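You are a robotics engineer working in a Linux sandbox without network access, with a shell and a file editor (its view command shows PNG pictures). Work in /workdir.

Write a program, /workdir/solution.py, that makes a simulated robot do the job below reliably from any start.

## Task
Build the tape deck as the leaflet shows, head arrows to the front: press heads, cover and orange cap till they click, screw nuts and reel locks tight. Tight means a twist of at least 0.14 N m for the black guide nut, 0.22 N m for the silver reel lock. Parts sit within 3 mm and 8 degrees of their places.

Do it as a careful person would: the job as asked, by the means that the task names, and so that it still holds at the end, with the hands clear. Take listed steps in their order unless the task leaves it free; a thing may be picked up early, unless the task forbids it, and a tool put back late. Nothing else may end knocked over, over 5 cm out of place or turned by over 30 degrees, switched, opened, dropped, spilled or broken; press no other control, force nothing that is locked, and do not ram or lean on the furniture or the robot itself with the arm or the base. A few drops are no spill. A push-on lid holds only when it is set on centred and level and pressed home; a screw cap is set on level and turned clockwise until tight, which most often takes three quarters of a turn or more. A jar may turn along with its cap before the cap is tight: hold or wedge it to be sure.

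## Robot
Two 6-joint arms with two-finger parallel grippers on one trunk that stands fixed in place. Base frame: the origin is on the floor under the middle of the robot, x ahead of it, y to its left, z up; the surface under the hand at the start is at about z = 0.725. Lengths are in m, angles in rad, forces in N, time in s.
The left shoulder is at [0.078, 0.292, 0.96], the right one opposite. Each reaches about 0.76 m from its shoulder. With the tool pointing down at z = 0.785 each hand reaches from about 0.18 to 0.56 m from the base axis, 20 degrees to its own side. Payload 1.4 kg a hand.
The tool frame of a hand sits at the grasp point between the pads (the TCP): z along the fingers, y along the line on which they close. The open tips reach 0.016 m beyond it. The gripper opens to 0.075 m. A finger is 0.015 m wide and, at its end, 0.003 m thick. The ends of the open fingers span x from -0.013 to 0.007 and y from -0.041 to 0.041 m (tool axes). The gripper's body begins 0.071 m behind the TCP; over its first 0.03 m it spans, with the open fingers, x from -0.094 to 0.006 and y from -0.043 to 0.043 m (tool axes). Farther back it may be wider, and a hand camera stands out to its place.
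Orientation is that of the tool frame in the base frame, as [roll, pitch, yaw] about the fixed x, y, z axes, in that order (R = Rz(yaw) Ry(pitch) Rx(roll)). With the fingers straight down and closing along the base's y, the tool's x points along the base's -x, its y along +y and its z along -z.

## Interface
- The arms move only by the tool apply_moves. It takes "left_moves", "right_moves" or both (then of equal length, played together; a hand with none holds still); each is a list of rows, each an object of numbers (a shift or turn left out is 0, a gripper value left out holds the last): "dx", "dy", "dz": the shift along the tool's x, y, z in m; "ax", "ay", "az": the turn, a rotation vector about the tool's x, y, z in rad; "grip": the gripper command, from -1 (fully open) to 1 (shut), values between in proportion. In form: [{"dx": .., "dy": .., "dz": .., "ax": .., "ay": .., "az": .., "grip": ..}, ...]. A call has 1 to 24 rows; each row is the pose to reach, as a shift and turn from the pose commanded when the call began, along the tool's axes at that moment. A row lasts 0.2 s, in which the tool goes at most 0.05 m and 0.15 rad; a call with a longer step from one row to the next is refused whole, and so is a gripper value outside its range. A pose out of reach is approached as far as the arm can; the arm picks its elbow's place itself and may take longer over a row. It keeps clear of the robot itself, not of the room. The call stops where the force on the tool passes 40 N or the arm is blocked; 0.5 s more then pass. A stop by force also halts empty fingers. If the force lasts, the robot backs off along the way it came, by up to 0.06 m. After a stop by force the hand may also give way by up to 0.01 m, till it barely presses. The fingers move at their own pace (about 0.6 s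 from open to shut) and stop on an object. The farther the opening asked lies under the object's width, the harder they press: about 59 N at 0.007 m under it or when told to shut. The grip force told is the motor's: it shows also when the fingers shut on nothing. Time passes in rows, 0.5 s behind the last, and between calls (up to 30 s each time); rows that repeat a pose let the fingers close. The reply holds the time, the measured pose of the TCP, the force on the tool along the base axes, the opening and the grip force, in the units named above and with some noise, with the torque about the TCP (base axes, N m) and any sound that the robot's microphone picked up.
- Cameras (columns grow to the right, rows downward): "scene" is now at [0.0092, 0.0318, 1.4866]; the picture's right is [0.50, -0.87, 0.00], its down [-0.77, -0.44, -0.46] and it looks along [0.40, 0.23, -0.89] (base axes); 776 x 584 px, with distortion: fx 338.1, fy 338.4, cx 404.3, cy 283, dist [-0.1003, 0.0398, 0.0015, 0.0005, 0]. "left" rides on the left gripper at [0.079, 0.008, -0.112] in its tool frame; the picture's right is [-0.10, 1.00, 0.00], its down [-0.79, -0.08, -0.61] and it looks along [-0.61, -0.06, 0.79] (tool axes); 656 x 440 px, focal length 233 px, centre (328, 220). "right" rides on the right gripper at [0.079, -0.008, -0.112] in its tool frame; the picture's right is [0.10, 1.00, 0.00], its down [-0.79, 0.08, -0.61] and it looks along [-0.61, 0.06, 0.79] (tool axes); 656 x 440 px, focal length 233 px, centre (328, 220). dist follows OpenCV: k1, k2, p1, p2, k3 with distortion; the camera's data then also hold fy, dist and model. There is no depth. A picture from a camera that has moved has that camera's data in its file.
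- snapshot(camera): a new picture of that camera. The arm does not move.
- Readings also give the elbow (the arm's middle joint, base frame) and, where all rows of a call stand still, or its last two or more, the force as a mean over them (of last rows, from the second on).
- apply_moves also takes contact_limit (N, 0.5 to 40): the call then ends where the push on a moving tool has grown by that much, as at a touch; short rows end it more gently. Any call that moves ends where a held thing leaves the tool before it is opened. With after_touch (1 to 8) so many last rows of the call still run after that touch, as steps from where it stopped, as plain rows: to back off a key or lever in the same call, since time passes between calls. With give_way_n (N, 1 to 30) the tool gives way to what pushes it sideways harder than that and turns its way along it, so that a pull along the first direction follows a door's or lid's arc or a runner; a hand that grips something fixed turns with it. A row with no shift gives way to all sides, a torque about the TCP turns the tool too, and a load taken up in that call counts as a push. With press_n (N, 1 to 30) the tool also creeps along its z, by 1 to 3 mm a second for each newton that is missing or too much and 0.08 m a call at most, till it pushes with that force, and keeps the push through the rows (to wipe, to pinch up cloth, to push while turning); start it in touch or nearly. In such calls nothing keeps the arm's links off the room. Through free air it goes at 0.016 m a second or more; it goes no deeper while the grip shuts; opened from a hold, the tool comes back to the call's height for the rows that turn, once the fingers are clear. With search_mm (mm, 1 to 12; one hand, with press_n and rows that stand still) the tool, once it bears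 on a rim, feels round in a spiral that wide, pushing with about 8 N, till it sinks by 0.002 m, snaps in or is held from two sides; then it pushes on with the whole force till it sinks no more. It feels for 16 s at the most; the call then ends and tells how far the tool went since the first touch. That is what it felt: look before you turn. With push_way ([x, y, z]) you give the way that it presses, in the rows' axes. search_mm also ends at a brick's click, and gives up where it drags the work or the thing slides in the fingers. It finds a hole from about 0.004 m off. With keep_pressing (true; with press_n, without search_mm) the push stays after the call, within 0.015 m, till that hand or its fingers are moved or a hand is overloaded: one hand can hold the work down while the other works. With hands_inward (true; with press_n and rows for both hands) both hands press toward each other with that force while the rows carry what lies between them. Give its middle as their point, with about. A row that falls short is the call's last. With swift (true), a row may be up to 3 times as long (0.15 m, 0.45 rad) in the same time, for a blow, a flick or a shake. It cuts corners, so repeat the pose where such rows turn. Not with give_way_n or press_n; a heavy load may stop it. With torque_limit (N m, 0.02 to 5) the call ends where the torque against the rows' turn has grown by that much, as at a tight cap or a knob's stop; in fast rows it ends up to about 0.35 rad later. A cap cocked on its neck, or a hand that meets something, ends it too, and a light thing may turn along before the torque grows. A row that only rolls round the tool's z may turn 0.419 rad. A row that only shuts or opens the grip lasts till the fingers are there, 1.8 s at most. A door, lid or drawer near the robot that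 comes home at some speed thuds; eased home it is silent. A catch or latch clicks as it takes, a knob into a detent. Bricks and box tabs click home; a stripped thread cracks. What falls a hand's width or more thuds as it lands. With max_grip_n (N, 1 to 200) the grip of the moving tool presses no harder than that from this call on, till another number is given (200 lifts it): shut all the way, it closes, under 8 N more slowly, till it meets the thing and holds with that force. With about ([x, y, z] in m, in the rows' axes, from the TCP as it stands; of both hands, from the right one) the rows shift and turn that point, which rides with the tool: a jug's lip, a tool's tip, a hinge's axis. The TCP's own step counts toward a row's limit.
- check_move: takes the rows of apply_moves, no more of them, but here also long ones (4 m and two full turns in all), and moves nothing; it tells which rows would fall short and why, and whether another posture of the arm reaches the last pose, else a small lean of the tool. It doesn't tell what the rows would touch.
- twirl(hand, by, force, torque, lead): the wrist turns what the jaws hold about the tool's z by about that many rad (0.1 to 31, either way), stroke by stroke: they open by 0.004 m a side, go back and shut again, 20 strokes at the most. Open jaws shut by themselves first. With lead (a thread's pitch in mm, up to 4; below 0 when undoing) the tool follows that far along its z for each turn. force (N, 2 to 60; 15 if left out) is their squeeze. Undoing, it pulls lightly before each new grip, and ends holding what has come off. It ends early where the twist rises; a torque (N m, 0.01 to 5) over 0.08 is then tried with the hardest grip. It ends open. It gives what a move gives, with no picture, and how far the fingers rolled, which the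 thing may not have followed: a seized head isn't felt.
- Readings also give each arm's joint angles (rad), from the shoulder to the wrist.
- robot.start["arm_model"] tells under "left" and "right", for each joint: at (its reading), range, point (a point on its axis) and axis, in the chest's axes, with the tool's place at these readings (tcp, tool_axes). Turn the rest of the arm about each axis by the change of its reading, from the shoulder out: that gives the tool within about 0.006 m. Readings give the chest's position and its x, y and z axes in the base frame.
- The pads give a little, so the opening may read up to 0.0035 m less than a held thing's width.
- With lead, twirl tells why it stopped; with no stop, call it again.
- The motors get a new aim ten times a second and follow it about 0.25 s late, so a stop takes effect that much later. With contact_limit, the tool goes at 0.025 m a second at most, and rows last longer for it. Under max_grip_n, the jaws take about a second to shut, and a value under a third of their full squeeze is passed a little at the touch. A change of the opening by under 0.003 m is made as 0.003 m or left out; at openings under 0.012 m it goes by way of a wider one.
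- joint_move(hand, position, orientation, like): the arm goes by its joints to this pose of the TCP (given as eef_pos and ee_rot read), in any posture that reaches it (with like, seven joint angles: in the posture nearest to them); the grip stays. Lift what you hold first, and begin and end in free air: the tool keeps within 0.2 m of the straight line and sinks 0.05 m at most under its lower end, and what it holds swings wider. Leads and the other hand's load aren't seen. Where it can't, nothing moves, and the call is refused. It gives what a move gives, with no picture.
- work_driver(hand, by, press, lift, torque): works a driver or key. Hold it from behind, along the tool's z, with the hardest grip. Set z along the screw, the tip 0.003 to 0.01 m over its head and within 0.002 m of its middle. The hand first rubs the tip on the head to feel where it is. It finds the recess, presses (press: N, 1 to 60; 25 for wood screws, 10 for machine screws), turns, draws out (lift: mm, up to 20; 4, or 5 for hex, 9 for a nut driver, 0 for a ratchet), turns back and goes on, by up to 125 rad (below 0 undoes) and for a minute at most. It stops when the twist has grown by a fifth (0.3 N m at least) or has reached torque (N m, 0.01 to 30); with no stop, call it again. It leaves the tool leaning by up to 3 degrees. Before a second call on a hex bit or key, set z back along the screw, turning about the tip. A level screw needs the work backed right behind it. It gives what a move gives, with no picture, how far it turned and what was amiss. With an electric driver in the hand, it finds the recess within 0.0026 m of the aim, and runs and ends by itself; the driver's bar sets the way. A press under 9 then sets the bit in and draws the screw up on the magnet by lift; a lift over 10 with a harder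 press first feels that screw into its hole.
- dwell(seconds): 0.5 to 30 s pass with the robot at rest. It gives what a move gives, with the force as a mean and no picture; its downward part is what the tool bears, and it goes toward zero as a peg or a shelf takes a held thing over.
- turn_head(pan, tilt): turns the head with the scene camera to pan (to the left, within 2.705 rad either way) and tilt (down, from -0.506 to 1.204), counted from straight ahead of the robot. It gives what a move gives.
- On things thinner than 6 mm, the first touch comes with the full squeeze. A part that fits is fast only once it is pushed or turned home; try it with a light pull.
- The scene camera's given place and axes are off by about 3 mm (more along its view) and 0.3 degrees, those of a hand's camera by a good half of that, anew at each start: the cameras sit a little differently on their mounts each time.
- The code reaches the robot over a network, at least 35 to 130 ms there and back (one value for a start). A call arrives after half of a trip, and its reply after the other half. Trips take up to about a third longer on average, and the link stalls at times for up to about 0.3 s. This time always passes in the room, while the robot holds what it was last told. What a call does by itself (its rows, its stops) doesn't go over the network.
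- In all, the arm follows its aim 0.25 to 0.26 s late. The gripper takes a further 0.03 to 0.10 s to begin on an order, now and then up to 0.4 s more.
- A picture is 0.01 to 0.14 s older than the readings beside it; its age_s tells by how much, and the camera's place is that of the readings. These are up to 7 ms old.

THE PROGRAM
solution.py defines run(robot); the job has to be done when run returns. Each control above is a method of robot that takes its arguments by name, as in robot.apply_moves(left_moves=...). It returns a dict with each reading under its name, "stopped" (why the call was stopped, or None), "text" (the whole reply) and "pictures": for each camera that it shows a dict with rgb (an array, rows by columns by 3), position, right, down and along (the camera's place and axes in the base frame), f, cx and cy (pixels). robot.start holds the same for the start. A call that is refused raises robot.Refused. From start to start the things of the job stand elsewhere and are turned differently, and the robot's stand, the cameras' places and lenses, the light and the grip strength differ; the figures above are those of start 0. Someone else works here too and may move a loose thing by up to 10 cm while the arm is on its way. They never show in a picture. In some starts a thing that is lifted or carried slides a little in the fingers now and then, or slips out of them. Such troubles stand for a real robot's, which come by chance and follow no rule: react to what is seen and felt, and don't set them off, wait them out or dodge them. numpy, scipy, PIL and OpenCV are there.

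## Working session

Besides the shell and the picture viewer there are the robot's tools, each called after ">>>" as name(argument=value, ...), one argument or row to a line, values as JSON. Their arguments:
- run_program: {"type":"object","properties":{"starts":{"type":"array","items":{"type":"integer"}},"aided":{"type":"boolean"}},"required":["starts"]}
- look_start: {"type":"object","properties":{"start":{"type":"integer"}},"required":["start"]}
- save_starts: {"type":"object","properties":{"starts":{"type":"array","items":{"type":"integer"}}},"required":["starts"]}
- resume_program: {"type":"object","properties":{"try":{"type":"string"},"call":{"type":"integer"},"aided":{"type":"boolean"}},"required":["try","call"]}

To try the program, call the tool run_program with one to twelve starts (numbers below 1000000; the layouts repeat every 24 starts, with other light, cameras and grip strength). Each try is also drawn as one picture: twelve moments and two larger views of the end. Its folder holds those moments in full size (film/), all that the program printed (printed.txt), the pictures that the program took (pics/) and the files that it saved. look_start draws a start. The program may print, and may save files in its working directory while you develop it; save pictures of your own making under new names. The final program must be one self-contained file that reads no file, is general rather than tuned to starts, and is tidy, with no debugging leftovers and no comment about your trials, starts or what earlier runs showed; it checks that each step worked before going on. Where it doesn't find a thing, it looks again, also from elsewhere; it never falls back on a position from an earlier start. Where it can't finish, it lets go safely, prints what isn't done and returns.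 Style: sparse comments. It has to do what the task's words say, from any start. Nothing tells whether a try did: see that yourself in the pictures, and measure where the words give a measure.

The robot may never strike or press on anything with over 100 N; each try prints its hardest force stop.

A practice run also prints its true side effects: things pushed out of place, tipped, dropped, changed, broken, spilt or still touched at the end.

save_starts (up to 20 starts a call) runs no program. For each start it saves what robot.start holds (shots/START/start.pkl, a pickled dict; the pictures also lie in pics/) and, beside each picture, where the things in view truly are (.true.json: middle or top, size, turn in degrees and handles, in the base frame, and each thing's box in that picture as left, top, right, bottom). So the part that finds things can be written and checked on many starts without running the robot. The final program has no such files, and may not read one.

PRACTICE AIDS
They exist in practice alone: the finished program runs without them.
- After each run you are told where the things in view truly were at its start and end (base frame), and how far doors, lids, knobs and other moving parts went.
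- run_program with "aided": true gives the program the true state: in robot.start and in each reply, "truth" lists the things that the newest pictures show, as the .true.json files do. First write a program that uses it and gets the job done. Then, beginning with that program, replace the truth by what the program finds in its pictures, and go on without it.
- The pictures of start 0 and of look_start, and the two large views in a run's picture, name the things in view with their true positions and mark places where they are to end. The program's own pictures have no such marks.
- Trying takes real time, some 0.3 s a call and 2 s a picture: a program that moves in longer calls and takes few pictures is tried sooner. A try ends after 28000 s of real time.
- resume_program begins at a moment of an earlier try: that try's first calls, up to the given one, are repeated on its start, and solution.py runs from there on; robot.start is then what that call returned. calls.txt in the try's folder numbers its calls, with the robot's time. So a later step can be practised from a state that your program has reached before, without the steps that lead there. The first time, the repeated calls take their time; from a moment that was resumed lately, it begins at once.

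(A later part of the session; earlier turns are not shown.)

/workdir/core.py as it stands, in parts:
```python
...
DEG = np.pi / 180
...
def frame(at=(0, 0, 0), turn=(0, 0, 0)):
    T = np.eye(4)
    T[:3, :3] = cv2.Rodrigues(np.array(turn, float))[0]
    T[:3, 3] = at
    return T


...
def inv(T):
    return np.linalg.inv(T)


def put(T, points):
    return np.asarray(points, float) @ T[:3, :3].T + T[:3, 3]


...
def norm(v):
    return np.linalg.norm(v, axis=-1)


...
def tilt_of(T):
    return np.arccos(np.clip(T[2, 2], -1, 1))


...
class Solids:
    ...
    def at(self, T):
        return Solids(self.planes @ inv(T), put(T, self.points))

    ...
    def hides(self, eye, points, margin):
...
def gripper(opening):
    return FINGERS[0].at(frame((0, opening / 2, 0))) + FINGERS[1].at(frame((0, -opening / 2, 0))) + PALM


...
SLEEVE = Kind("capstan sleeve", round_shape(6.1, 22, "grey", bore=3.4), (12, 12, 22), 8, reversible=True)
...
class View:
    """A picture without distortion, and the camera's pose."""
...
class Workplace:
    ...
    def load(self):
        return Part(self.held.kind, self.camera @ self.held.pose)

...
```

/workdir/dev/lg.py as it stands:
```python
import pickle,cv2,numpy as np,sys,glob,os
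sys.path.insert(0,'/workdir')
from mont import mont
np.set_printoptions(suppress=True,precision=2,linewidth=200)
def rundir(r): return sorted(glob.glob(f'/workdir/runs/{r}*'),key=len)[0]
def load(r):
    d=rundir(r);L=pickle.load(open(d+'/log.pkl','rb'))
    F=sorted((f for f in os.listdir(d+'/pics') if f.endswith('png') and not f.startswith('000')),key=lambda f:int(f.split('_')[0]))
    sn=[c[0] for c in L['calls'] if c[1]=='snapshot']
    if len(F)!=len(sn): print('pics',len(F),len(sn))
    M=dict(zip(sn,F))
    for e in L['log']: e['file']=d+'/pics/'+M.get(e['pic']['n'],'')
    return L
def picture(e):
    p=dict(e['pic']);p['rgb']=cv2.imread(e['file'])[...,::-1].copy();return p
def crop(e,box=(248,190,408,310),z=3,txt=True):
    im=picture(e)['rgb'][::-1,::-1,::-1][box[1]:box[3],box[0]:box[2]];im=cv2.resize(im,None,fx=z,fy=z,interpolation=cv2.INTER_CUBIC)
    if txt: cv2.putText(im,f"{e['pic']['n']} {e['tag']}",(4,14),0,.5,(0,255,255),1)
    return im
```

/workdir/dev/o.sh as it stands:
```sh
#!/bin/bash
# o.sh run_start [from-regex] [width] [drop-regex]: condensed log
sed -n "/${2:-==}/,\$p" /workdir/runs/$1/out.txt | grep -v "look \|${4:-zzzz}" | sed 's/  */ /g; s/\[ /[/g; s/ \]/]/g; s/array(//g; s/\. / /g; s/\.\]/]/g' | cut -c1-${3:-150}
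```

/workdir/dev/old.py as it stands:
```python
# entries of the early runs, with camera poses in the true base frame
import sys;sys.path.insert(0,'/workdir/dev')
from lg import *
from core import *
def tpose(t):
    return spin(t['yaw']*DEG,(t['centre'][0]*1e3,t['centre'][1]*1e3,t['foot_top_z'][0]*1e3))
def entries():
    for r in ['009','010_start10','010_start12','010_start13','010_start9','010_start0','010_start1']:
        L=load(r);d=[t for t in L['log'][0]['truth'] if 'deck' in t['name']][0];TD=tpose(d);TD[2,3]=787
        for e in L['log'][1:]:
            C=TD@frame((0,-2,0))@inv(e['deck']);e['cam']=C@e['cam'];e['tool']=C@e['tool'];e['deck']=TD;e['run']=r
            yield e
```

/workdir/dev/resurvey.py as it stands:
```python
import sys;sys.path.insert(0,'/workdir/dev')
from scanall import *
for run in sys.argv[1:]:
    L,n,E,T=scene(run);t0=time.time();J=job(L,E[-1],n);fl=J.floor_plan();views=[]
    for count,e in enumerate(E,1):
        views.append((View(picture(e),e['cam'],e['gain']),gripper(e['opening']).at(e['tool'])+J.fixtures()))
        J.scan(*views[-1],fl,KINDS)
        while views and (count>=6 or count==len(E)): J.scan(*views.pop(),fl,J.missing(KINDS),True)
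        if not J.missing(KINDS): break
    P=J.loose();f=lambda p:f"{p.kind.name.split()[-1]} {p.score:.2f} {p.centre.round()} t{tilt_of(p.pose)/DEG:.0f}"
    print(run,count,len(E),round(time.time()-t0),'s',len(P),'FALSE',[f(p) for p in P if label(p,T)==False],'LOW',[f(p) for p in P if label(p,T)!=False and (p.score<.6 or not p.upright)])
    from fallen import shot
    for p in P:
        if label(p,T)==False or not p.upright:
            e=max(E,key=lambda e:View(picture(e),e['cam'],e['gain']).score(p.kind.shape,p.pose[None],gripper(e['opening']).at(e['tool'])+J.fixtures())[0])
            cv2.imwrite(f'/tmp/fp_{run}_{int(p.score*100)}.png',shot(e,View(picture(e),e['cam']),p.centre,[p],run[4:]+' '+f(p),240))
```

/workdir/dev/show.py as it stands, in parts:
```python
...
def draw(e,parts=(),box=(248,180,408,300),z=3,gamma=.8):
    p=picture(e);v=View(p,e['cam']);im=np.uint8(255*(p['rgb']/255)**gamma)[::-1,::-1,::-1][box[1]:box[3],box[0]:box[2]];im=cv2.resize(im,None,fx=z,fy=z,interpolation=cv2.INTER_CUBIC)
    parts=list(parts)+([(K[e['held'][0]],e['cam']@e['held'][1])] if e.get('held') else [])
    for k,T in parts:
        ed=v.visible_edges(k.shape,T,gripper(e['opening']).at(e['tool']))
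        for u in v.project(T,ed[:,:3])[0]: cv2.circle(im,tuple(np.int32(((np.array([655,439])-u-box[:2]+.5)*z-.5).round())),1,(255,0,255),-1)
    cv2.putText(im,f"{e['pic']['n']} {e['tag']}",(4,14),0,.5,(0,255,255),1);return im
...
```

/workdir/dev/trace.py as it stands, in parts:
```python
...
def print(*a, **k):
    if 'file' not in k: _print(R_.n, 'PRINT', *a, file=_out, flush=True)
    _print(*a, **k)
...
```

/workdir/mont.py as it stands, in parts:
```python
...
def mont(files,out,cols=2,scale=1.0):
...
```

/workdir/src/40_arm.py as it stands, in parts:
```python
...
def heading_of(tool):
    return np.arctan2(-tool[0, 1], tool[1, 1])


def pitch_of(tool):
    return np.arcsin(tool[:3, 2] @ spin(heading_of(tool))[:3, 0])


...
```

View /workdir/v/a.png

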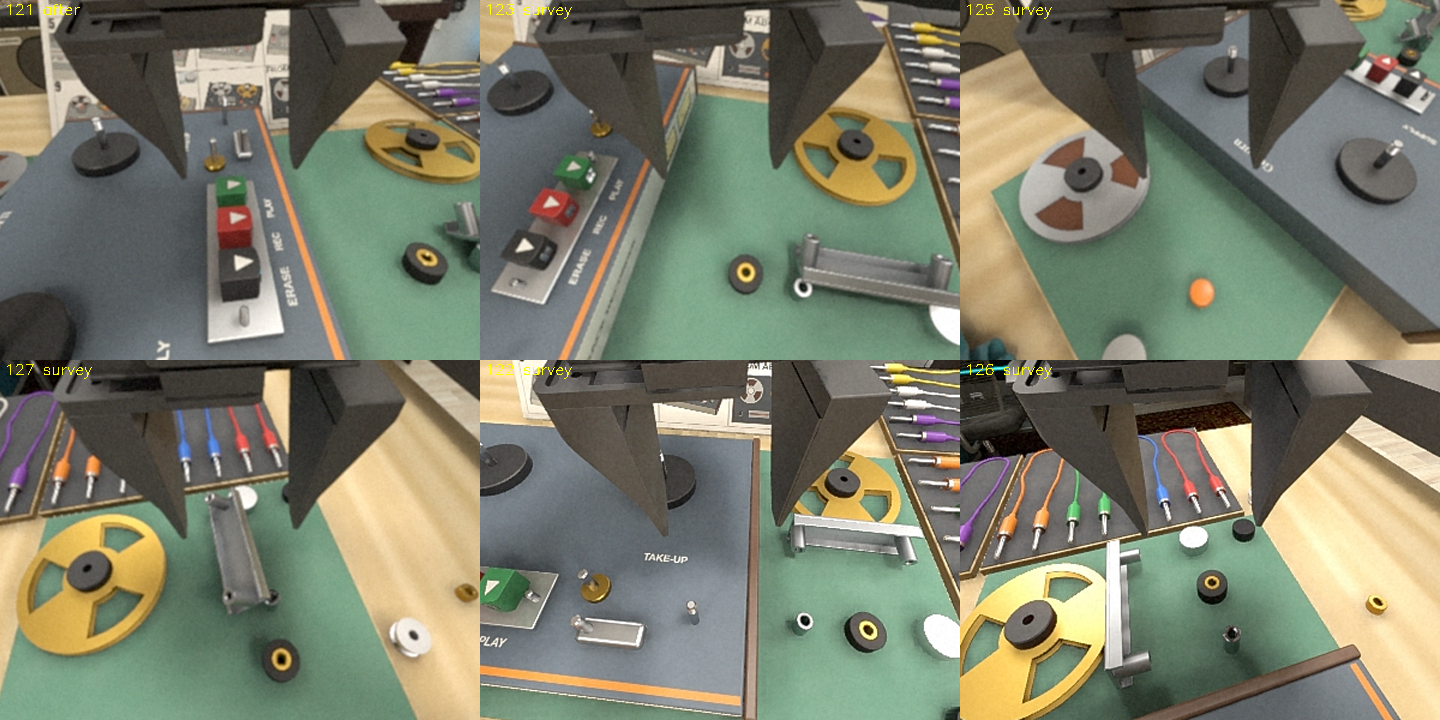

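```bash
cd /workdir && cat src/35_search.py src/30_vision.py; sed -n '/^class Solids/,$p' src/10_base.py; grep -n "^def \|^[A-Z_, ]* = " src/10_base.py
```

```text
# ---------------------------------------------------------------- finding things

class Part:
    def __init__(self, kind, pose, score=1.):
        self.kind, self.pose, self.score = kind, pose, score

    @property
    def centre(self):
        return put(self.pose, self.kind.middle)

    @cached_property
    def solids(self):
        return self.kind.shape.solids.at(self.pose)

    @property
    def low(self):
        return self.solids.points[:, 2].min()

    @property
    def upright(self):
        return tilt_of(self.pose) < 10 * DEG

    @property
    def merit(self):
        """A large part outranks the small one that a detail of it resembles."""
        return self.score + .02 * min(self.kind.radius, 20)

    def width(self, tool):
        """What it measures between the fingers."""
        share, size = np.abs(tool[:3, 1] @ self.pose[:3, :3]), self.kind.size
        return share @ size if self.kind.turns else norm(share[:2]) * size[0] + share[2] * size[2]

    def overlaps(self, other):
        return (norm(self.centre - other.centre) < self.kind.radius + other.kind.radius
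                and min(self.solids.distance(other.centre[None]) - other.kind.size.min() / 3,
                        other.solids.distance(self.centre[None]) - self.kind.size.min() / 3) < 0)


def resting(kind, turn, at):
    """The pose in which the part, turned like this, rests with its middle over a point of the ground."""
    T = turn @ frame(-kind.middle)
    return frame(at - put(T, kind.shape.solids.points)[:, 2].min() * UP) @ T


def shifted(T, shifts):
    poses = np.tile(T, (len(shifts), 1, 1))
    poses[:, :3, 3] += shifts
    return poses


def square(reach, step):
    offsets = np.arange(-(reach // step), reach // step + 1) * step
    return corners(offsets, offsets, [0])


def recognise(view, kind, at, reach, blockers, turns):
    """The best match for a part that rests near this point in one of these ways."""
    shifts = square(reach, max(1.4, reach / 8, 1.4 * norm(at - view.pose[:3, 3]) / view.f))
    guesses = []
    for turn in turns:
        poses = shifted(resting(kind, turn, at), shifts)
        scores = view.score(kind.shape, poses, blockers)
        guesses.append(Part(kind, poses[scores.argmax()], scores.max()))
    guesses.sort(key=lambda part: -part.score)
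    parts = [refine(view, part, blockers) for part in guesses[:8] if part.score > max(.12, .6 * guesses[0].score)]
    part = max(parts, key=lambda part: part.score, default=Part(kind, frame(at), 0))
    if parts and at[2] < BOARD_Z + 5:
        part.score *= min(1, isolation(view, part, blockers) + .12) ** (.5 if part.upright else 2)
    return part


def isolation(view, part, blockers):
    """The share of bare ground just outside the part's outline; what is hidden counts by half."""
    points = part.solids.points
    rim = points[ConvexHull(view.project(np.eye(4), points)[0], qhull_options="QJ").vertices]
    rim = np.vstack([rim, (rim + np.roll(rim, 1, 0)) / 2])
    rim = rim + 3 * (rim - part.centre) / norm(rim - part.centre)[:, None]
    return np.where(view.shows(np.eye(4), rim, blockers), view.pick(view.paints["ground"], np.eye(4), rim), .5).mean()


def refine(view, part, blockers, raised=0.):
    """The match near a guess for a part that rests so much higher than the guess."""
    leaning = 15 * DEG < tilt_of(part.pose) % (np.pi / 2) < 75 * DEG
    turn = (12, 12, 12) if leaning else (.4, .4, .01 if part.kind.turns is None and part.upright else 12)
    doubt = spread((5, 5, 4 if leaning else .5 + part.kind.radius / 40), turn)
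    reaches = (7, 5, 3, 2) if part.kind.radius > 30 else (4, 3, 2, 2)
    pose = view.fit(part.kind.shape, lift(part.pose, raised), doubt, blockers, reaches, part.pose).pose
    return Part(part.kind, pose, view.score(part.kind.shape, pose[None], blockers)[0])


def likely_spots(view, kind, floor, blockers, by_colour):
    """The points of a grid (3 mm apart) over which the part's paints, or else any edges, stand out; best first."""
    paints = [paint for paint, face in kind.shape.faces.items()
              if paint not in ("plain", "ground") and face[:, 2].max() > kind.size[2] - 1]
    image = sum(view.paints[paint] for paint in paints) if by_colour else 1 - view.paints["plain"]
    chance = view.pick(image, np.eye(4), floor + (1.7 if by_colour else 1) * kind.middle)
    size = min(kind.size[0] / 2, 30) / 3
    chance = cv2.GaussianBlur(chance, (0, 0), .6 * size) - cv2.GaussianBlur(chance, (0, 0), 1.6 * size)
    if not by_colour:
        ring = np.abs(norm(np.indices((61, 61)).T - 30) - (kind.size.max() / 2 + 10) / 3) < 1
        chance *= cv2.filter2D(view.pick(view.paints["ground"], np.eye(4), floor), -1, ring / ring.sum()) ** 2
    peaks = (chance == cv2.dilate(chance, np.ones((int(size) * 2 + 1,) * 2))) & (chance > .08)
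    spots = floor[peaks][np.argsort(-chance[peaks])]
    near = norm(spots - view.pose[:3, 3]) < 380 + 2 * kind.radius
    return spots[near & view.shows(np.eye(4), spots + 2 * kind.middle, blockers)]


def plan_view(height, step):
    return np.stack(np.meshgrid(np.arange(190, 800, step), np.arange(-800, 800, step), height), -1)[:, :, 0].astype(float)


def find_deck(view):
    """The deck in the scene camera's picture."""
    grid = plan_view(DECK_Z, 5)
    slate = view.pick(view.paints["slate"] + view.paints["grey"], np.eye(4), grid)
    near_board = cv2.blur(view.pick(view.paints["board"], np.eye(4), grid), (40, 120))
    chance = cv2.blur(slate.clip(0, 1), (46, 46)) * np.sqrt(near_board.clip(0))
    centre, guesses = grid.reshape(-1, 3)[chance.argmax()], []
    for yaw in np.arange(0, 360, 5) * DEG:
        poses = shifted(spin(yaw, centre), square(90, 7.5))
        paint, edges = view.rate(DECK, poses, Solids())
        guesses.append(((paint * (edges + .3)).max(), poses[(paint * (edges + .3)).argmax()]))
    fits = [view.fit(DECK, T, spread((15, 15, 2), (.4, .4, 5)), Solids(), (6, 4, 3, 2, 2, 2))
            for _, T in sorted(guesses, key=lambda guess: -guess[0])[:10]]
    best = max(fits, key=lambda fit: fit.hits)
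    if best.share < .45:
        raise Setback("the deck is not to be seen")
    return best.pose


def lock_on(view, deck, doubt, blockers):
    """The deck in the picture of a camera that may look some degrees aside from where it is thought to."""
    angles = np.arange(-8, 8.1, 1) * DEG
    poses = np.array([swing(deck, view.pose[:3, 3], turn) for turn in corners(angles, angles, angles)])
    paint, edges = view.rate(DECK, poses, blockers)
    fits = [view.fit(DECK, deck, doubt, blockers, (10, 6, 4, 3, 2, 2), poses[k])
            for k in np.argsort(-paint * (edges + .3))[:12:2]]
    return max(fits, key=lambda fit: fit.hits)


def find_board(view, deck):
    grid = plan_view(BOARD_Z, 4)
    green = cv2.blur(view.pick(view.paints["board"] - view.paints["wood"] / 2, np.eye(4), grid), (75, 175))
    if green.max() < .1:
        raise Setback("the board is not to be seen")
    centre = grid.reshape(-1, 3)[green.argmax()]
    return view.fit(BOARD, frame(centre), spread((15, 15, 1), (.2, .2, 3)), DECK.solids.at(deck), (8, 5, 3, 2)).pose

# ---------------------------------------------------------------- vision

def lens_pose(picture):
    axes = np.column_stack([picture[k] for k in ("right", "down", "along")])
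    return frame(np.array(picture["position"]) * 1e3, Rotation.from_matrix(axes).as_rotvec())


class View:
    """A picture without distortion, and the camera's pose."""

    def __init__(self, picture, pose=None, gain=1.):
        self.f = picture["f"]
        self.centre = np.array([picture["cx"], picture["cy"]]) - .5
        self.rgb = np.float32(picture["rgb"])
        if np.any(picture.get("dist", 0)):
            lens = np.array([[self.f, 0, self.centre[0]], [0, self.f, self.centre[1]], [0, 0, 1]])
            real = lens.copy()
            real[1, 1] = picture.get("fy", self.f)
            self.rgb = cv2.undistort(self.rgb, real, np.array(picture["dist"]), None, lens)
        self.pose = lens_pose(picture) if pose is None else pose
        self.gain = gain

    def moved(self, pose):
        view = copy.copy(self)
        view.pose = pose
        return view

    @cached_property
    def light(self):
        return np.log(cv2.GaussianBlur(np.float32(self.rgb * self.gain), (0, 0), .6) + 12)

    @cached_property
    def paints(self):
        """For each paint, how well each pixel agrees with it."""
        u, v = -np.diff(self.light, axis=2).transpose(2, 0, 1)
        odds = np.array([-((u - a) ** 2 + (v - b) ** 2) / (2 * .06 ** 2) for a, b in HUES.values()])
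        odds = np.exp(odds - odds.max(0))
        paints = dict(zip(HUES, odds / odds.sum(0)))
        level = self.light.mean(2)
        glare, white = np.clip((self.rgb[..., 1:] - (225, 205)) / 15, 0, 1).transpose(2, 0, 1).astype(np.float32)
        neutral = paints["grey"] + paints["slate"]
        steel = np.maximum(paints["grey"] + np.clip(level - 4, .7, 1) * paints["slate"], glare * white)
        paints.update(black=neutral * np.clip((5.05 - level) / .65, 0, 1), grey=steel * (1 - .3 * glare),
                      steel=steel * np.clip((level - 3.5) / .9, 0, 1), brass=np.maximum(paints["brass"], .7 * glare),
                      slate=paints["slate"] + .3 * paints["grey"], red=paints["red"] + paints["pink"],
                      ground=np.maximum(sum(paints[name] for name in ("board", "green", "wood", "brown")), glare),
                      plain=np.exp(-(self.slopes ** 2).sum((2, 3)) / .07 ** 2))
        return paints

    @cached_property
    def slopes(self):
        light = cv2.GaussianBlur(self.light, (0, 0), .9)
        return np.stack(np.gradient(light, axis=(1, 0)), 2)

    def project(self, T, points):
        """Pixels and camera coordinates of points given in the frame T."""
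        A = inv(self.pose) @ T
        local = np.asarray(points, float) @ A[..., :3, :3].swapaxes(-1, -2) + (A[:, None, :3, 3] if A.ndim > 2 else A[:3, 3])
        return local[..., :2] / np.maximum(local[..., 2:], 5) * self.f + self.centre, local

    def sample(self, pixels, image=None, how=cv2.INTER_CUBIC):
        pixels = np.float32(pixels)
        return cv2.remap(self.rgb if image is None else image, pixels[..., 0], pixels[..., 1], how,
                         borderMode=cv2.BORDER_REPLICATE)

    def shows(self, T, points, blockers):
        pixels, local = self.project(T, points)
        inside = (local[:, 2] > 20) & (pixels > 4).all(1) & (pixels < np.array(self.rgb.shape[1::-1]) - 5).all(1)
        inside[inside] = ~blockers.hides(self.pose[:3, 3], put(T, points[inside]), 1.5)
        return inside

    def visible_edges(self, shape, T, blockers):
        eye = put(inv(T), self.pose[:3, 3])
        edges = shape.seen_from(eye)
        edges = edges[self.shows(T, edges[:, :3], blockers)]
        return edges[~shape.solids.hides(eye, edges[:, :3], -.35)]

    def pick(self, image, poses, points):
        column, row = np.rint(self.project(poses, points)[0]).astype(int).T
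        return image[row.T.clip(0, image.shape[0] - 1), column.T.clip(0, image.shape[1] - 1)]

    def normals(self, edges, T):
        at, along, out = (self.project(T, edges[:, :3] + .1 * way)[0] for way in (0, edges[:, 3:6], edges[:, 6:9]))
        along = (along - at) / (norm(along - at)[:, None] + 1e-12)
        normal = along[:, ::-1] * (1, -1)
        return at, along, normal * np.sign(((out - at) * normal).sum(1))[:, None]

    def rate(self, shape, poses, blockers):
        """How well the paints, and how well the edges, of the shape show at each of some nearby poses."""
        T = poses[len(poses) // 2]
        eye = put(inv(T), self.pose[:3, 3])
        eye, paint, count = eye / norm(eye), np.ones(len(poses)), 0
        for name, face in shape.faces.items():
            facing = face[:, 3:] @ eye
            rise = (2 * facing[:, None] * face[:, 3:] - eye) @ T[2, :3]
            face = face[(facing > .2) & (rise * MIRRORS[name] > .2) if name in MIRRORS else facing > .45, :3]
            if len(face):
                face = face[self.shows(T, face, blockers)]
                count += 1
                paint *= self.pick(self.paints[name], poses, face).mean(1) + .02 if len(face) > 2 else .1
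        edges = self.visible_edges(shape, T, blockers)
        if len(edges) < 12:
            return paint * 0, paint * 0
        _, along, normal = self.normals(edges, T)
        slopes = self.pick(self.slopes, poses, edges[:, :3])
        across, stray = (np.einsum("pnic,ni->pnc", slopes, way) for way in (normal, along))
        tint = edges[:, 9:12]
        response = np.where(tint.any(1), -(across * tint).sum(2), norm(across) / 1.7) - norm(stray) / 1.7
        weight = edges[:, 12] ** -2
        return paint ** (1 / max(count, 1)), np.tanh(np.maximum(response, 0) / .045) @ weight / weight.sum()

    def score(self, shape, poses, blockers):
        paint, edges = self.rate(shape, poses, blockers)
        return paint ** .7 * edges ** 1.3

    def match_edges(self, edges, T, reach):
        """For each edge point: the pixel where the picture has that edge, its normal, and a weight."""
        at, along, normal = self.normals(edges, T)
        steps = np.arange(-reach - 2, reach + 2.1, .5)
        across = at[:, None] + steps[:, None] * normal[:, None]
        profile = sum(self.sample(across + k * along[:, None]) for k in (-.8, 0, .8)) / 3
        slope = 2 * gaussian_filter1d(profile, 1.4, axis=1, order=1)
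        tint = edges[:, None, 9:12]
        response = np.where(tint.any(2), -(slope * tint).sum(2), norm(slope) / 1.7)
        best = (response * np.exp(-.5 * (steps / reach) ** 2))[:, 3:-3].argmax(1) + 3
        before, peak, after = (response[np.arange(len(best)), best + k] for k in (-1, 0, 1))
        fine = np.clip(.5 * (before - after) / np.minimum(before - 2 * peak + after, -1e-6), -1, 1)
        found = (peak > 1.5) & (np.abs(steps[best]) < reach)
        spread = edges[:, 12] * np.hypot(1, 6 / np.maximum(peak, 1))
        return edges[:, :3], at + normal * (steps[best] + fine / 2)[:, None], normal, found / spread ** 2

    def match_words(self, words, T):
        matches = []
        for x, y, a, b in words:
            patch = np.stack(np.meshgrid(np.arange(x - a, x + a + .1, .5), np.arange(y - b, y + b + .1, .5), PAINT), -1)
            patch = patch[:, :, 0]
            light = self.sample(self.project(T, patch)[0]) @ BRIGHT
            ink = np.maximum(light - 1.15 * np.percentile(light, 30, axis=0).mean(), 0)
            if ink.max() > 15:
                pixel = self.project(T, (patch * ink[..., None]).sum((0, 1)) / ink.sum())[0]
                matches.append(([(x, y, PAINT)] * 2, [pixel] * 2, np.eye(2), [6., 6.]))
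        return matches

    def fit(self, shape, prior, doubt, blockers, reaches=(6, 4, 3, 2), start=None):
        """Pulls the shape's pose onto the picture's edges; doubt is the prior pose's covariance."""
        T = prior if start is None else start
        firmness = np.linalg.inv(doubt)
        for k, reach in enumerate(reaches):
            if k % 2 == 0:
                edges = self.visible_edges(shape, T, blockers)
                words = [(x, y, a, b) for x, y, a, b in shape.words if self.shows(
                    T, corners((x - a, x, x + a), (y - b, y + b), [PAINT]), blockers + shape.solids.at(lift(T, -3))).all()]
            if len(edges) < 8:
                return Fit(prior, doubt, 0, 0)
            matches = [self.match_edges(edges, T, reach)] + self.match_words(words, T)
            points, pixels, normals, trust = (np.concatenate(column) for column in zip(*matches))
            for _ in range(3):
                at, local = self.project(T, points)
                depth = np.maximum(local[:, 2], 5)
                pull = np.c_[normals, -(normals * local[:, :2]).sum(1) / depth] * (self.f / depth)[:, None]
                pull = pull @ self.pose[:3, :3].T
                jacobian = np.c_[pull, np.cross(points @ T[:3, :3].T, pull)]
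                miss = ((at - pixels) * normals).sum(1)
                weighted = jacobian.T * (trust / (1 + (4 * miss / reach) ** 2))
                information = weighted @ jacobian + firmness
                T = nudge(T, -np.linalg.solve(information, weighted @ miss + firmness @ twist(prior, T)))
        hits = int(((trust > 0) & (np.abs(miss) < .8)).sum())
        return Fit(T, np.linalg.inv(information), hits, hits / len(miss))


class Fit:
    def __init__(self, pose, doubt, hits, share):
        self.pose, self.doubt, self.hits, self.share = pose, doubt, hits, share


def spread(shift, turn, heading=0.):
    """Covariance of a pose, from its deviations (mm and degrees) along the heading, across it and upwards."""
    axes = np.kron(np.eye(2), spin(heading)[:3, :3])
    return axes @ np.diag(np.r_[np.broadcast_to(shift, 3), np.broadcast_to(turn, 3) * DEG] ** 2) @ axes.T

class Solids:
    """Convex pieces, as bounding planes and as points on their edges."""
    FACES = 20

    def __init__(self, planes=None, points=None):
        self.planes = np.zeros((0, self.FACES, 4)) if planes is None else planes
        self.points = np.zeros((0, 3)) if points is None else points

    @classmethod
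    def hull(cls, points):
        points = np.asarray(points, float)
        planes = np.unique(ConvexHull(points).equations.round(4), axis=0)
        on = np.abs(points @ planes[:, :3].T + planes[:, 3]) < .05
        outline = [points]
        for i, j in zip(*np.nonzero(np.triu(on.astype(int) @ on.T >= 2, 1))):
            outline.append(np.linspace(points[i], points[j], int(norm(points[i] - points[j]) / 14) + 2)[1:-1])
        return cls(np.resize(planes, (1, cls.FACES, 4)), np.vstack(outline))

    def __add__(self, other):
        return Solids(np.concatenate([self.planes, other.planes]), np.vstack([self.points, other.points]))

    def at(self, T):
        return Solids(self.planes @ inv(T), put(T, self.points))

    def distance(self, points):
        if not len(self.planes) or not len(points):
            return np.inf
        return (self.planes[..., :3] @ points.T + self.planes[..., 3:]).max(1).min()

    def clearance(self, other):
        return min(self.distance(other.points), other.distance(self.points))

    def top(self, points):
        """The height of the highest piece over or under each point."""
        heights = np.zeros(len(points))
        for planes in self.planes:
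            rise = planes[:, 2] + 1e-9
            cut = -(points[:, :2] @ planes[:, :2].T + planes[:, 3]) / rise
            high, low = cut[:, rise > 0].min(1), cut[:, rise < 0].max(1)
            heights = np.where(high > low, np.maximum(heights, high), heights)
        return heights

    def hides(self, eye, points, margin):
        start = (self.planes[..., :3] @ eye + self.planes[..., 3] - margin)[..., None]
        slope = self.planes[..., :3] @ (points - eye).T + 1e-9
        cut = -start / slope
        enter = np.where(slope < 0, cut, 0).max(1)
        return (enter < np.minimum(np.where(slope > 0, cut, 1).min(1), 1)).any(0)

11:DEG = np.pi / 180
12:UP = np.array([0., 0., 1.])
13:TABLE_Z, BOARD_Z, DECK_Z = 725., 737., 787.
22:def frame(at=(0, 0, 0), turn=(0, 0, 0)):
23:    T = np.eye(4)
29:def spin(angle, at=(0, 0, 0)):
33:def inv(T):
37:def put(T, points):
41:def twist(A, B):
46:def nudge(T, step):
52:def lift(T, height):
56:def swing(T, centre, turn):
60:def norm(v):
64:def wrap(angle):
68:def yaw_of(T):
72:def tilt_of(T):
76:def circle(n):
81:def corners(xs, ys, zs):
87:    FACES = 20
```

```bash
cd /workdir && python - <<'E'
import sys;sys.path.insert(0,'dev')
from show import *
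L=load('018_start3');ims=[]
for n in (132,134,136,138):
    e=min(L['log'],key=lambda e:abs(e['pic']['n']-n))
    D=[t for t in e['truth'] if 'deck' in t['name']]
    t=[t for t in e['truth'] if 'sleeve' in t['name']]
    print(e['pic']['n'],e['aligned'],e['tool'][:3,3].round(),round(heading_of(e['tool'])/DEG),round(pitch_of(e['tool'])/DEG),t and t[0]['centre'],D and D[0]['centre'],e['deck'][:3,3].round(1),tilt_of(e['deck'])/DEG,e['board'][:3,3].round(1))
    ims.append(draw(e,[(SLEEVE,frame((671,95,725))),(SLEEVE,frame((655,94,737)))],box=(208,150,448,330),z=2))
mont(ims,'/workdir/v/a.png',2)
E
dev/o.sh 018_start3 "ORIENT" 400 | grep "SURVEY\|feel" | head -3
```

```text
132 True [651. 100. 786.] 30 50 [0.655, 0.094, 0.748] [0.51, 0.27, 0.784] [510.2 270.8 784.5] 0.6522448615977144 [521.3 271.8 737. ]
134 False [643.  90. 791.] 0 45 [0.655, 0.094, 0.748] [0.51, 0.27, 0.784] [510.2 270.8 784.5] 0.6522448615977144 [521.3 271.8 737. ]
136 False [667. 100. 793.] 15 45 [0.655, 0.094, 0.748] [0.51, 0.27, 0.784] [510.2 270.8 784.5] 0.6522448615977144 [521.3 271.8 737. ]
138 False [670.  92. 763.] 15 46 [0.655, 0.094, 0.748] [0.51, 0.27, 0.784] [510.2 270.8 784.5] 0.6522448615977144 [521.3 271.8 737. ]
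12 feel 787.02 corr [0 -0 -0.1] tips 0.01 Fz 7.5 mount [-0.2 0.4 0.4] deck 787.0 0.12
31 SURVEY [] head cover 1.00 [511 3 751] t0; pinch roller 0.97 [453 8 744] t0; erase head 0.97 [512 544 748] t0; reel lock 0.93 [455 594 744] t0; gold reel 0.83 [600 1 748] t0; playb head 0.93 [508 478 748] t0; guide nut 0.96 [398 595 744] t0; recor head 0.91 [510 591 748] t0; reel lock 0.88 [455 -51 744] t0; silve reel 0.79 [607 545 752] t0; guide roller 0.91 [313 649 733] t0; rolle cap 0.89 [454
35 feel 737.0 corr [0.1 -0.3 -2.8] tips 0.12 Fz 4.4 mount [0.1 0.2 0.1] deck 784.83 0.61
```

View /workdir/v/a.png

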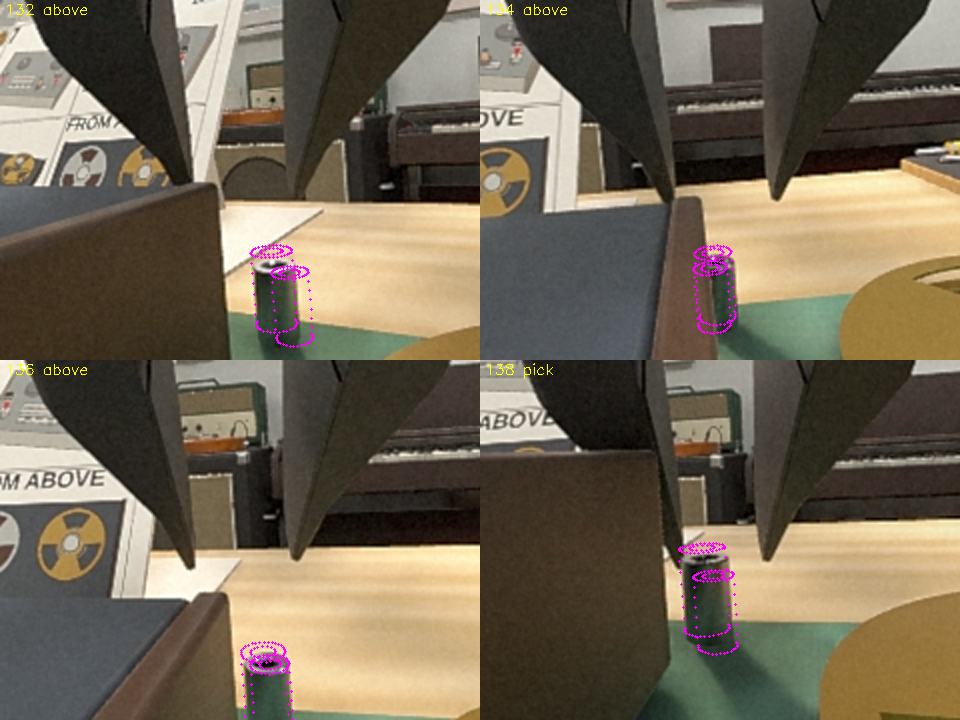

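```bash
cd /workdir && python - <<'E'
import sys;sys.path.insert(0,'dev')
from show import *
ims=[]
for r,c in (('018_start2',(522,0,756)),('018_start11',(475,20,765))):
    L=load(r);S=[]
    for e in L['log']:
        if e['pic']['n']>120:
            v=View(picture(e),e['cam']) if False else None
            loc=put(inv(e['cam']),np.array(c,float));u=loc[:2]/loc[2]*e['pic']['f']+(328,220)
            if loc[2]>0 and 70<u[0]<586 and 60<u[1]<380 and not gripper(e['opening']).at(e['tool']).hides(e['cam'][:3,3],np.array([c],float),10)[0]: S.append((loc[2],e['pic']['n'],u,e))
    S.sort(key=lambda s:s[0]);print(r,[(s[1],round(s[0])) for s in S])
    seen=[]
    for d,n,u,e in S:
        if any(norm(e['cam'][:3,3]-x)<40 for x in seen): continue
        seen.append(e['cam'][:3,3])
        if len(seen)>3: break
        im=picture(e)['rgb'][...,::-1];h=int(75*233/d);M=np.float32([[-240/h,0,240+u[0]*240/h],[0,-240/h,200+u[1]*240/h]])
        im=cv2.warpAffine(im,M,(480,400),flags=cv2.INTER_CUBIC);cv2.putText(im,str(n),(4,14),0,.5,(0,255,255),1);ims.append(im)
mont(ims,'/workdir/v/a.png',3)
E
```

```text
018_start2 [(276, 211), (216, 237), (185, 239), (126, 239), (157, 242), (122, 260), (153, 261), (212, 261), (243, 264), (181, 268), (295, 287), (316, 287), (210, 289), (151, 291), (144, 345), (203, 348), (175, 350), (234, 351), (159, 377), (218, 379), (128, 380), (187, 380)]
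018_start11 [(216, 213), (187, 213), (157, 214), (123, 215), (214, 229), (185, 232), (243, 234), (127, 270), (139, 271), (169, 372), (228, 372), (199, 372), (159, 451), (218, 452), (189, 452), (125, 454)]
```

View /workdir/v/a.png

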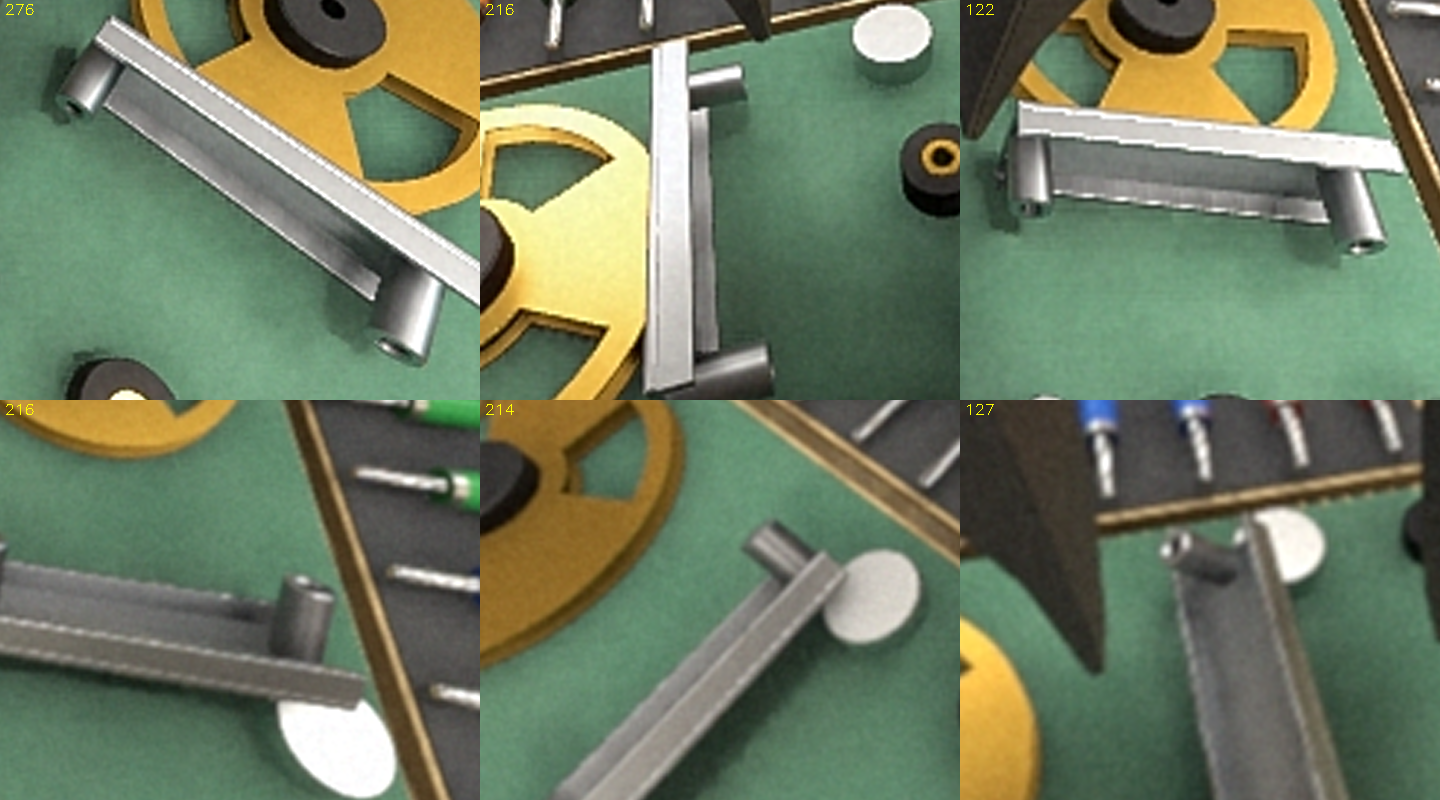

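```bash
cd /workdir && cat dev/rs.sh; cat dev/rs.py 2>/dev/null | head -40; cat dev/plans.py | head -30; cat dev/ed.py; ls dev
```

```text
rm -f /tmp/fp_*; cd /workdir; (python dev/resurvey.py $1 > /tmp/1 & python dev/resurvey.py $2; wait; cat /tmp/1); python -c "
import glob,cv2;from mont import mont;mont([cv2.imread(f) for f in sorted(glob.glob('/tmp/fp_*'))],'v/a.png',6)"
# plans for every step of a layout, from the truth
import sys;sys.path.insert(0,'/workdir/dev')
from old import *
import json,time,types
def world(n):
    st=pickle.load(open(f'/workdir/shots/{n}/start.pkl','rb'));T=[]
    for c in('scene','left','right'):
        for t in json.load(open(f'/workdir/shots/{n}/pics/000_{c}.true.json'))['things']:
            if not any(t['centre']==u['centre'] for u in T): T.append(t)
    J=Job(types.SimpleNamespace(start=st));J.arm=J.arms[0];D=tpose([t for t in T if 'deck' in t['name']][0]);D[2,3]=787;J.arm.calibration.deck=D
    y=320 if D[1,3]>300 else 270;x=570 if n==23 else 520;J.board=frame((x,y,737));J.view=View(st['pictures']['left']);K={k.name:k for k in KINDS}
    for t in T:
        if t['name'] in K:
            k=K[t['name']];R=spin(t['yaw']*DEG)@frame(turn=(TIP[0]*t['tilt']*DEG,TIP[1]*t['tilt']*DEG,0));J.sightings.append(Part(k,frame(np.array(t['centre'])*1e3)@R@frame(-k.middle)))
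    for k,p in((COVER,(x-9,y-268,737)),(CAP,(x-68,y+240,737))):
        if not any(s.kind is k for s in J.sightings): J.sightings.append(Part(k,spin(-np.pi/2,p)))
    J.arm.q=J.arm.linkage.angles(frame((440,300,880))@tool_turn(0,0))
    return J
TIP=(1,0)
if __name__=='__main__':
  for n in map(int,sys.argv[1:]):
    J=world(n);t0=time.time();print('layout',n,len(list(J.planner().lookouts(J.board[:3,3]))),round(time.time()-t0,1))
    for step in LEAFLET:
        parts=[p for p in J.loose() if p.kind is step.kind];t0=time.time()
        if parts:
            part=min(parts,key=lambda p:norm(p.centre-J.seat(step)[:3,3]));pl=J.planner(part);take,place=pl.direct(step) if part.upright else (None,None);d=take is not None
            if not d: take,place=pl.by_table()
            c=J.arm.calibration;pit=lambda T:round(np.arcsin(T[:3,2]@spin(heading_of(T))[:3,0])/DEG)
            s=f"{d} p{pit(take.pose)}/{pit(place.pose)} {take.cost:.0f} {take.opening:.0f} {(c.reading(take.pose)/DEG).round()} | {place.cost:.0f} {place.opening:.0f} {(c.reading(place.pose)/DEG).round()}" if take else 'NONE'
            if take and pl.part_unseen(take.pose)>15: V=pl.vantage(take.pose);s+=f' VANT h{heading_of(V)/DEG:.0f} p{pit(V)} {pl.part_unseen(lift(V,-ABOVE))} risk {pl.risk(take.pose,take.opening):.0f}'
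def sub(f,a,b):
    f='/workdir/'+f if f.startswith(('src','dev')) else f
    s=open(f).read();assert s.count(a)==1,(f,a,s.count(a));open(f,'w').write(s.replace(a,b))
crops.py
dyn.py
e3.py
e4.py
e5.py
e6.py
ed.py
exp1.py
exp2.py
fake.py
fallen.py
full.py
lg.py
o.sh
old.py
old_job.py
plans.py
probe.py
raw.py
rec.py
resurvey.py
rs.sh
scanall.py
show.py
sm.py
smoke.py
trace.py
```

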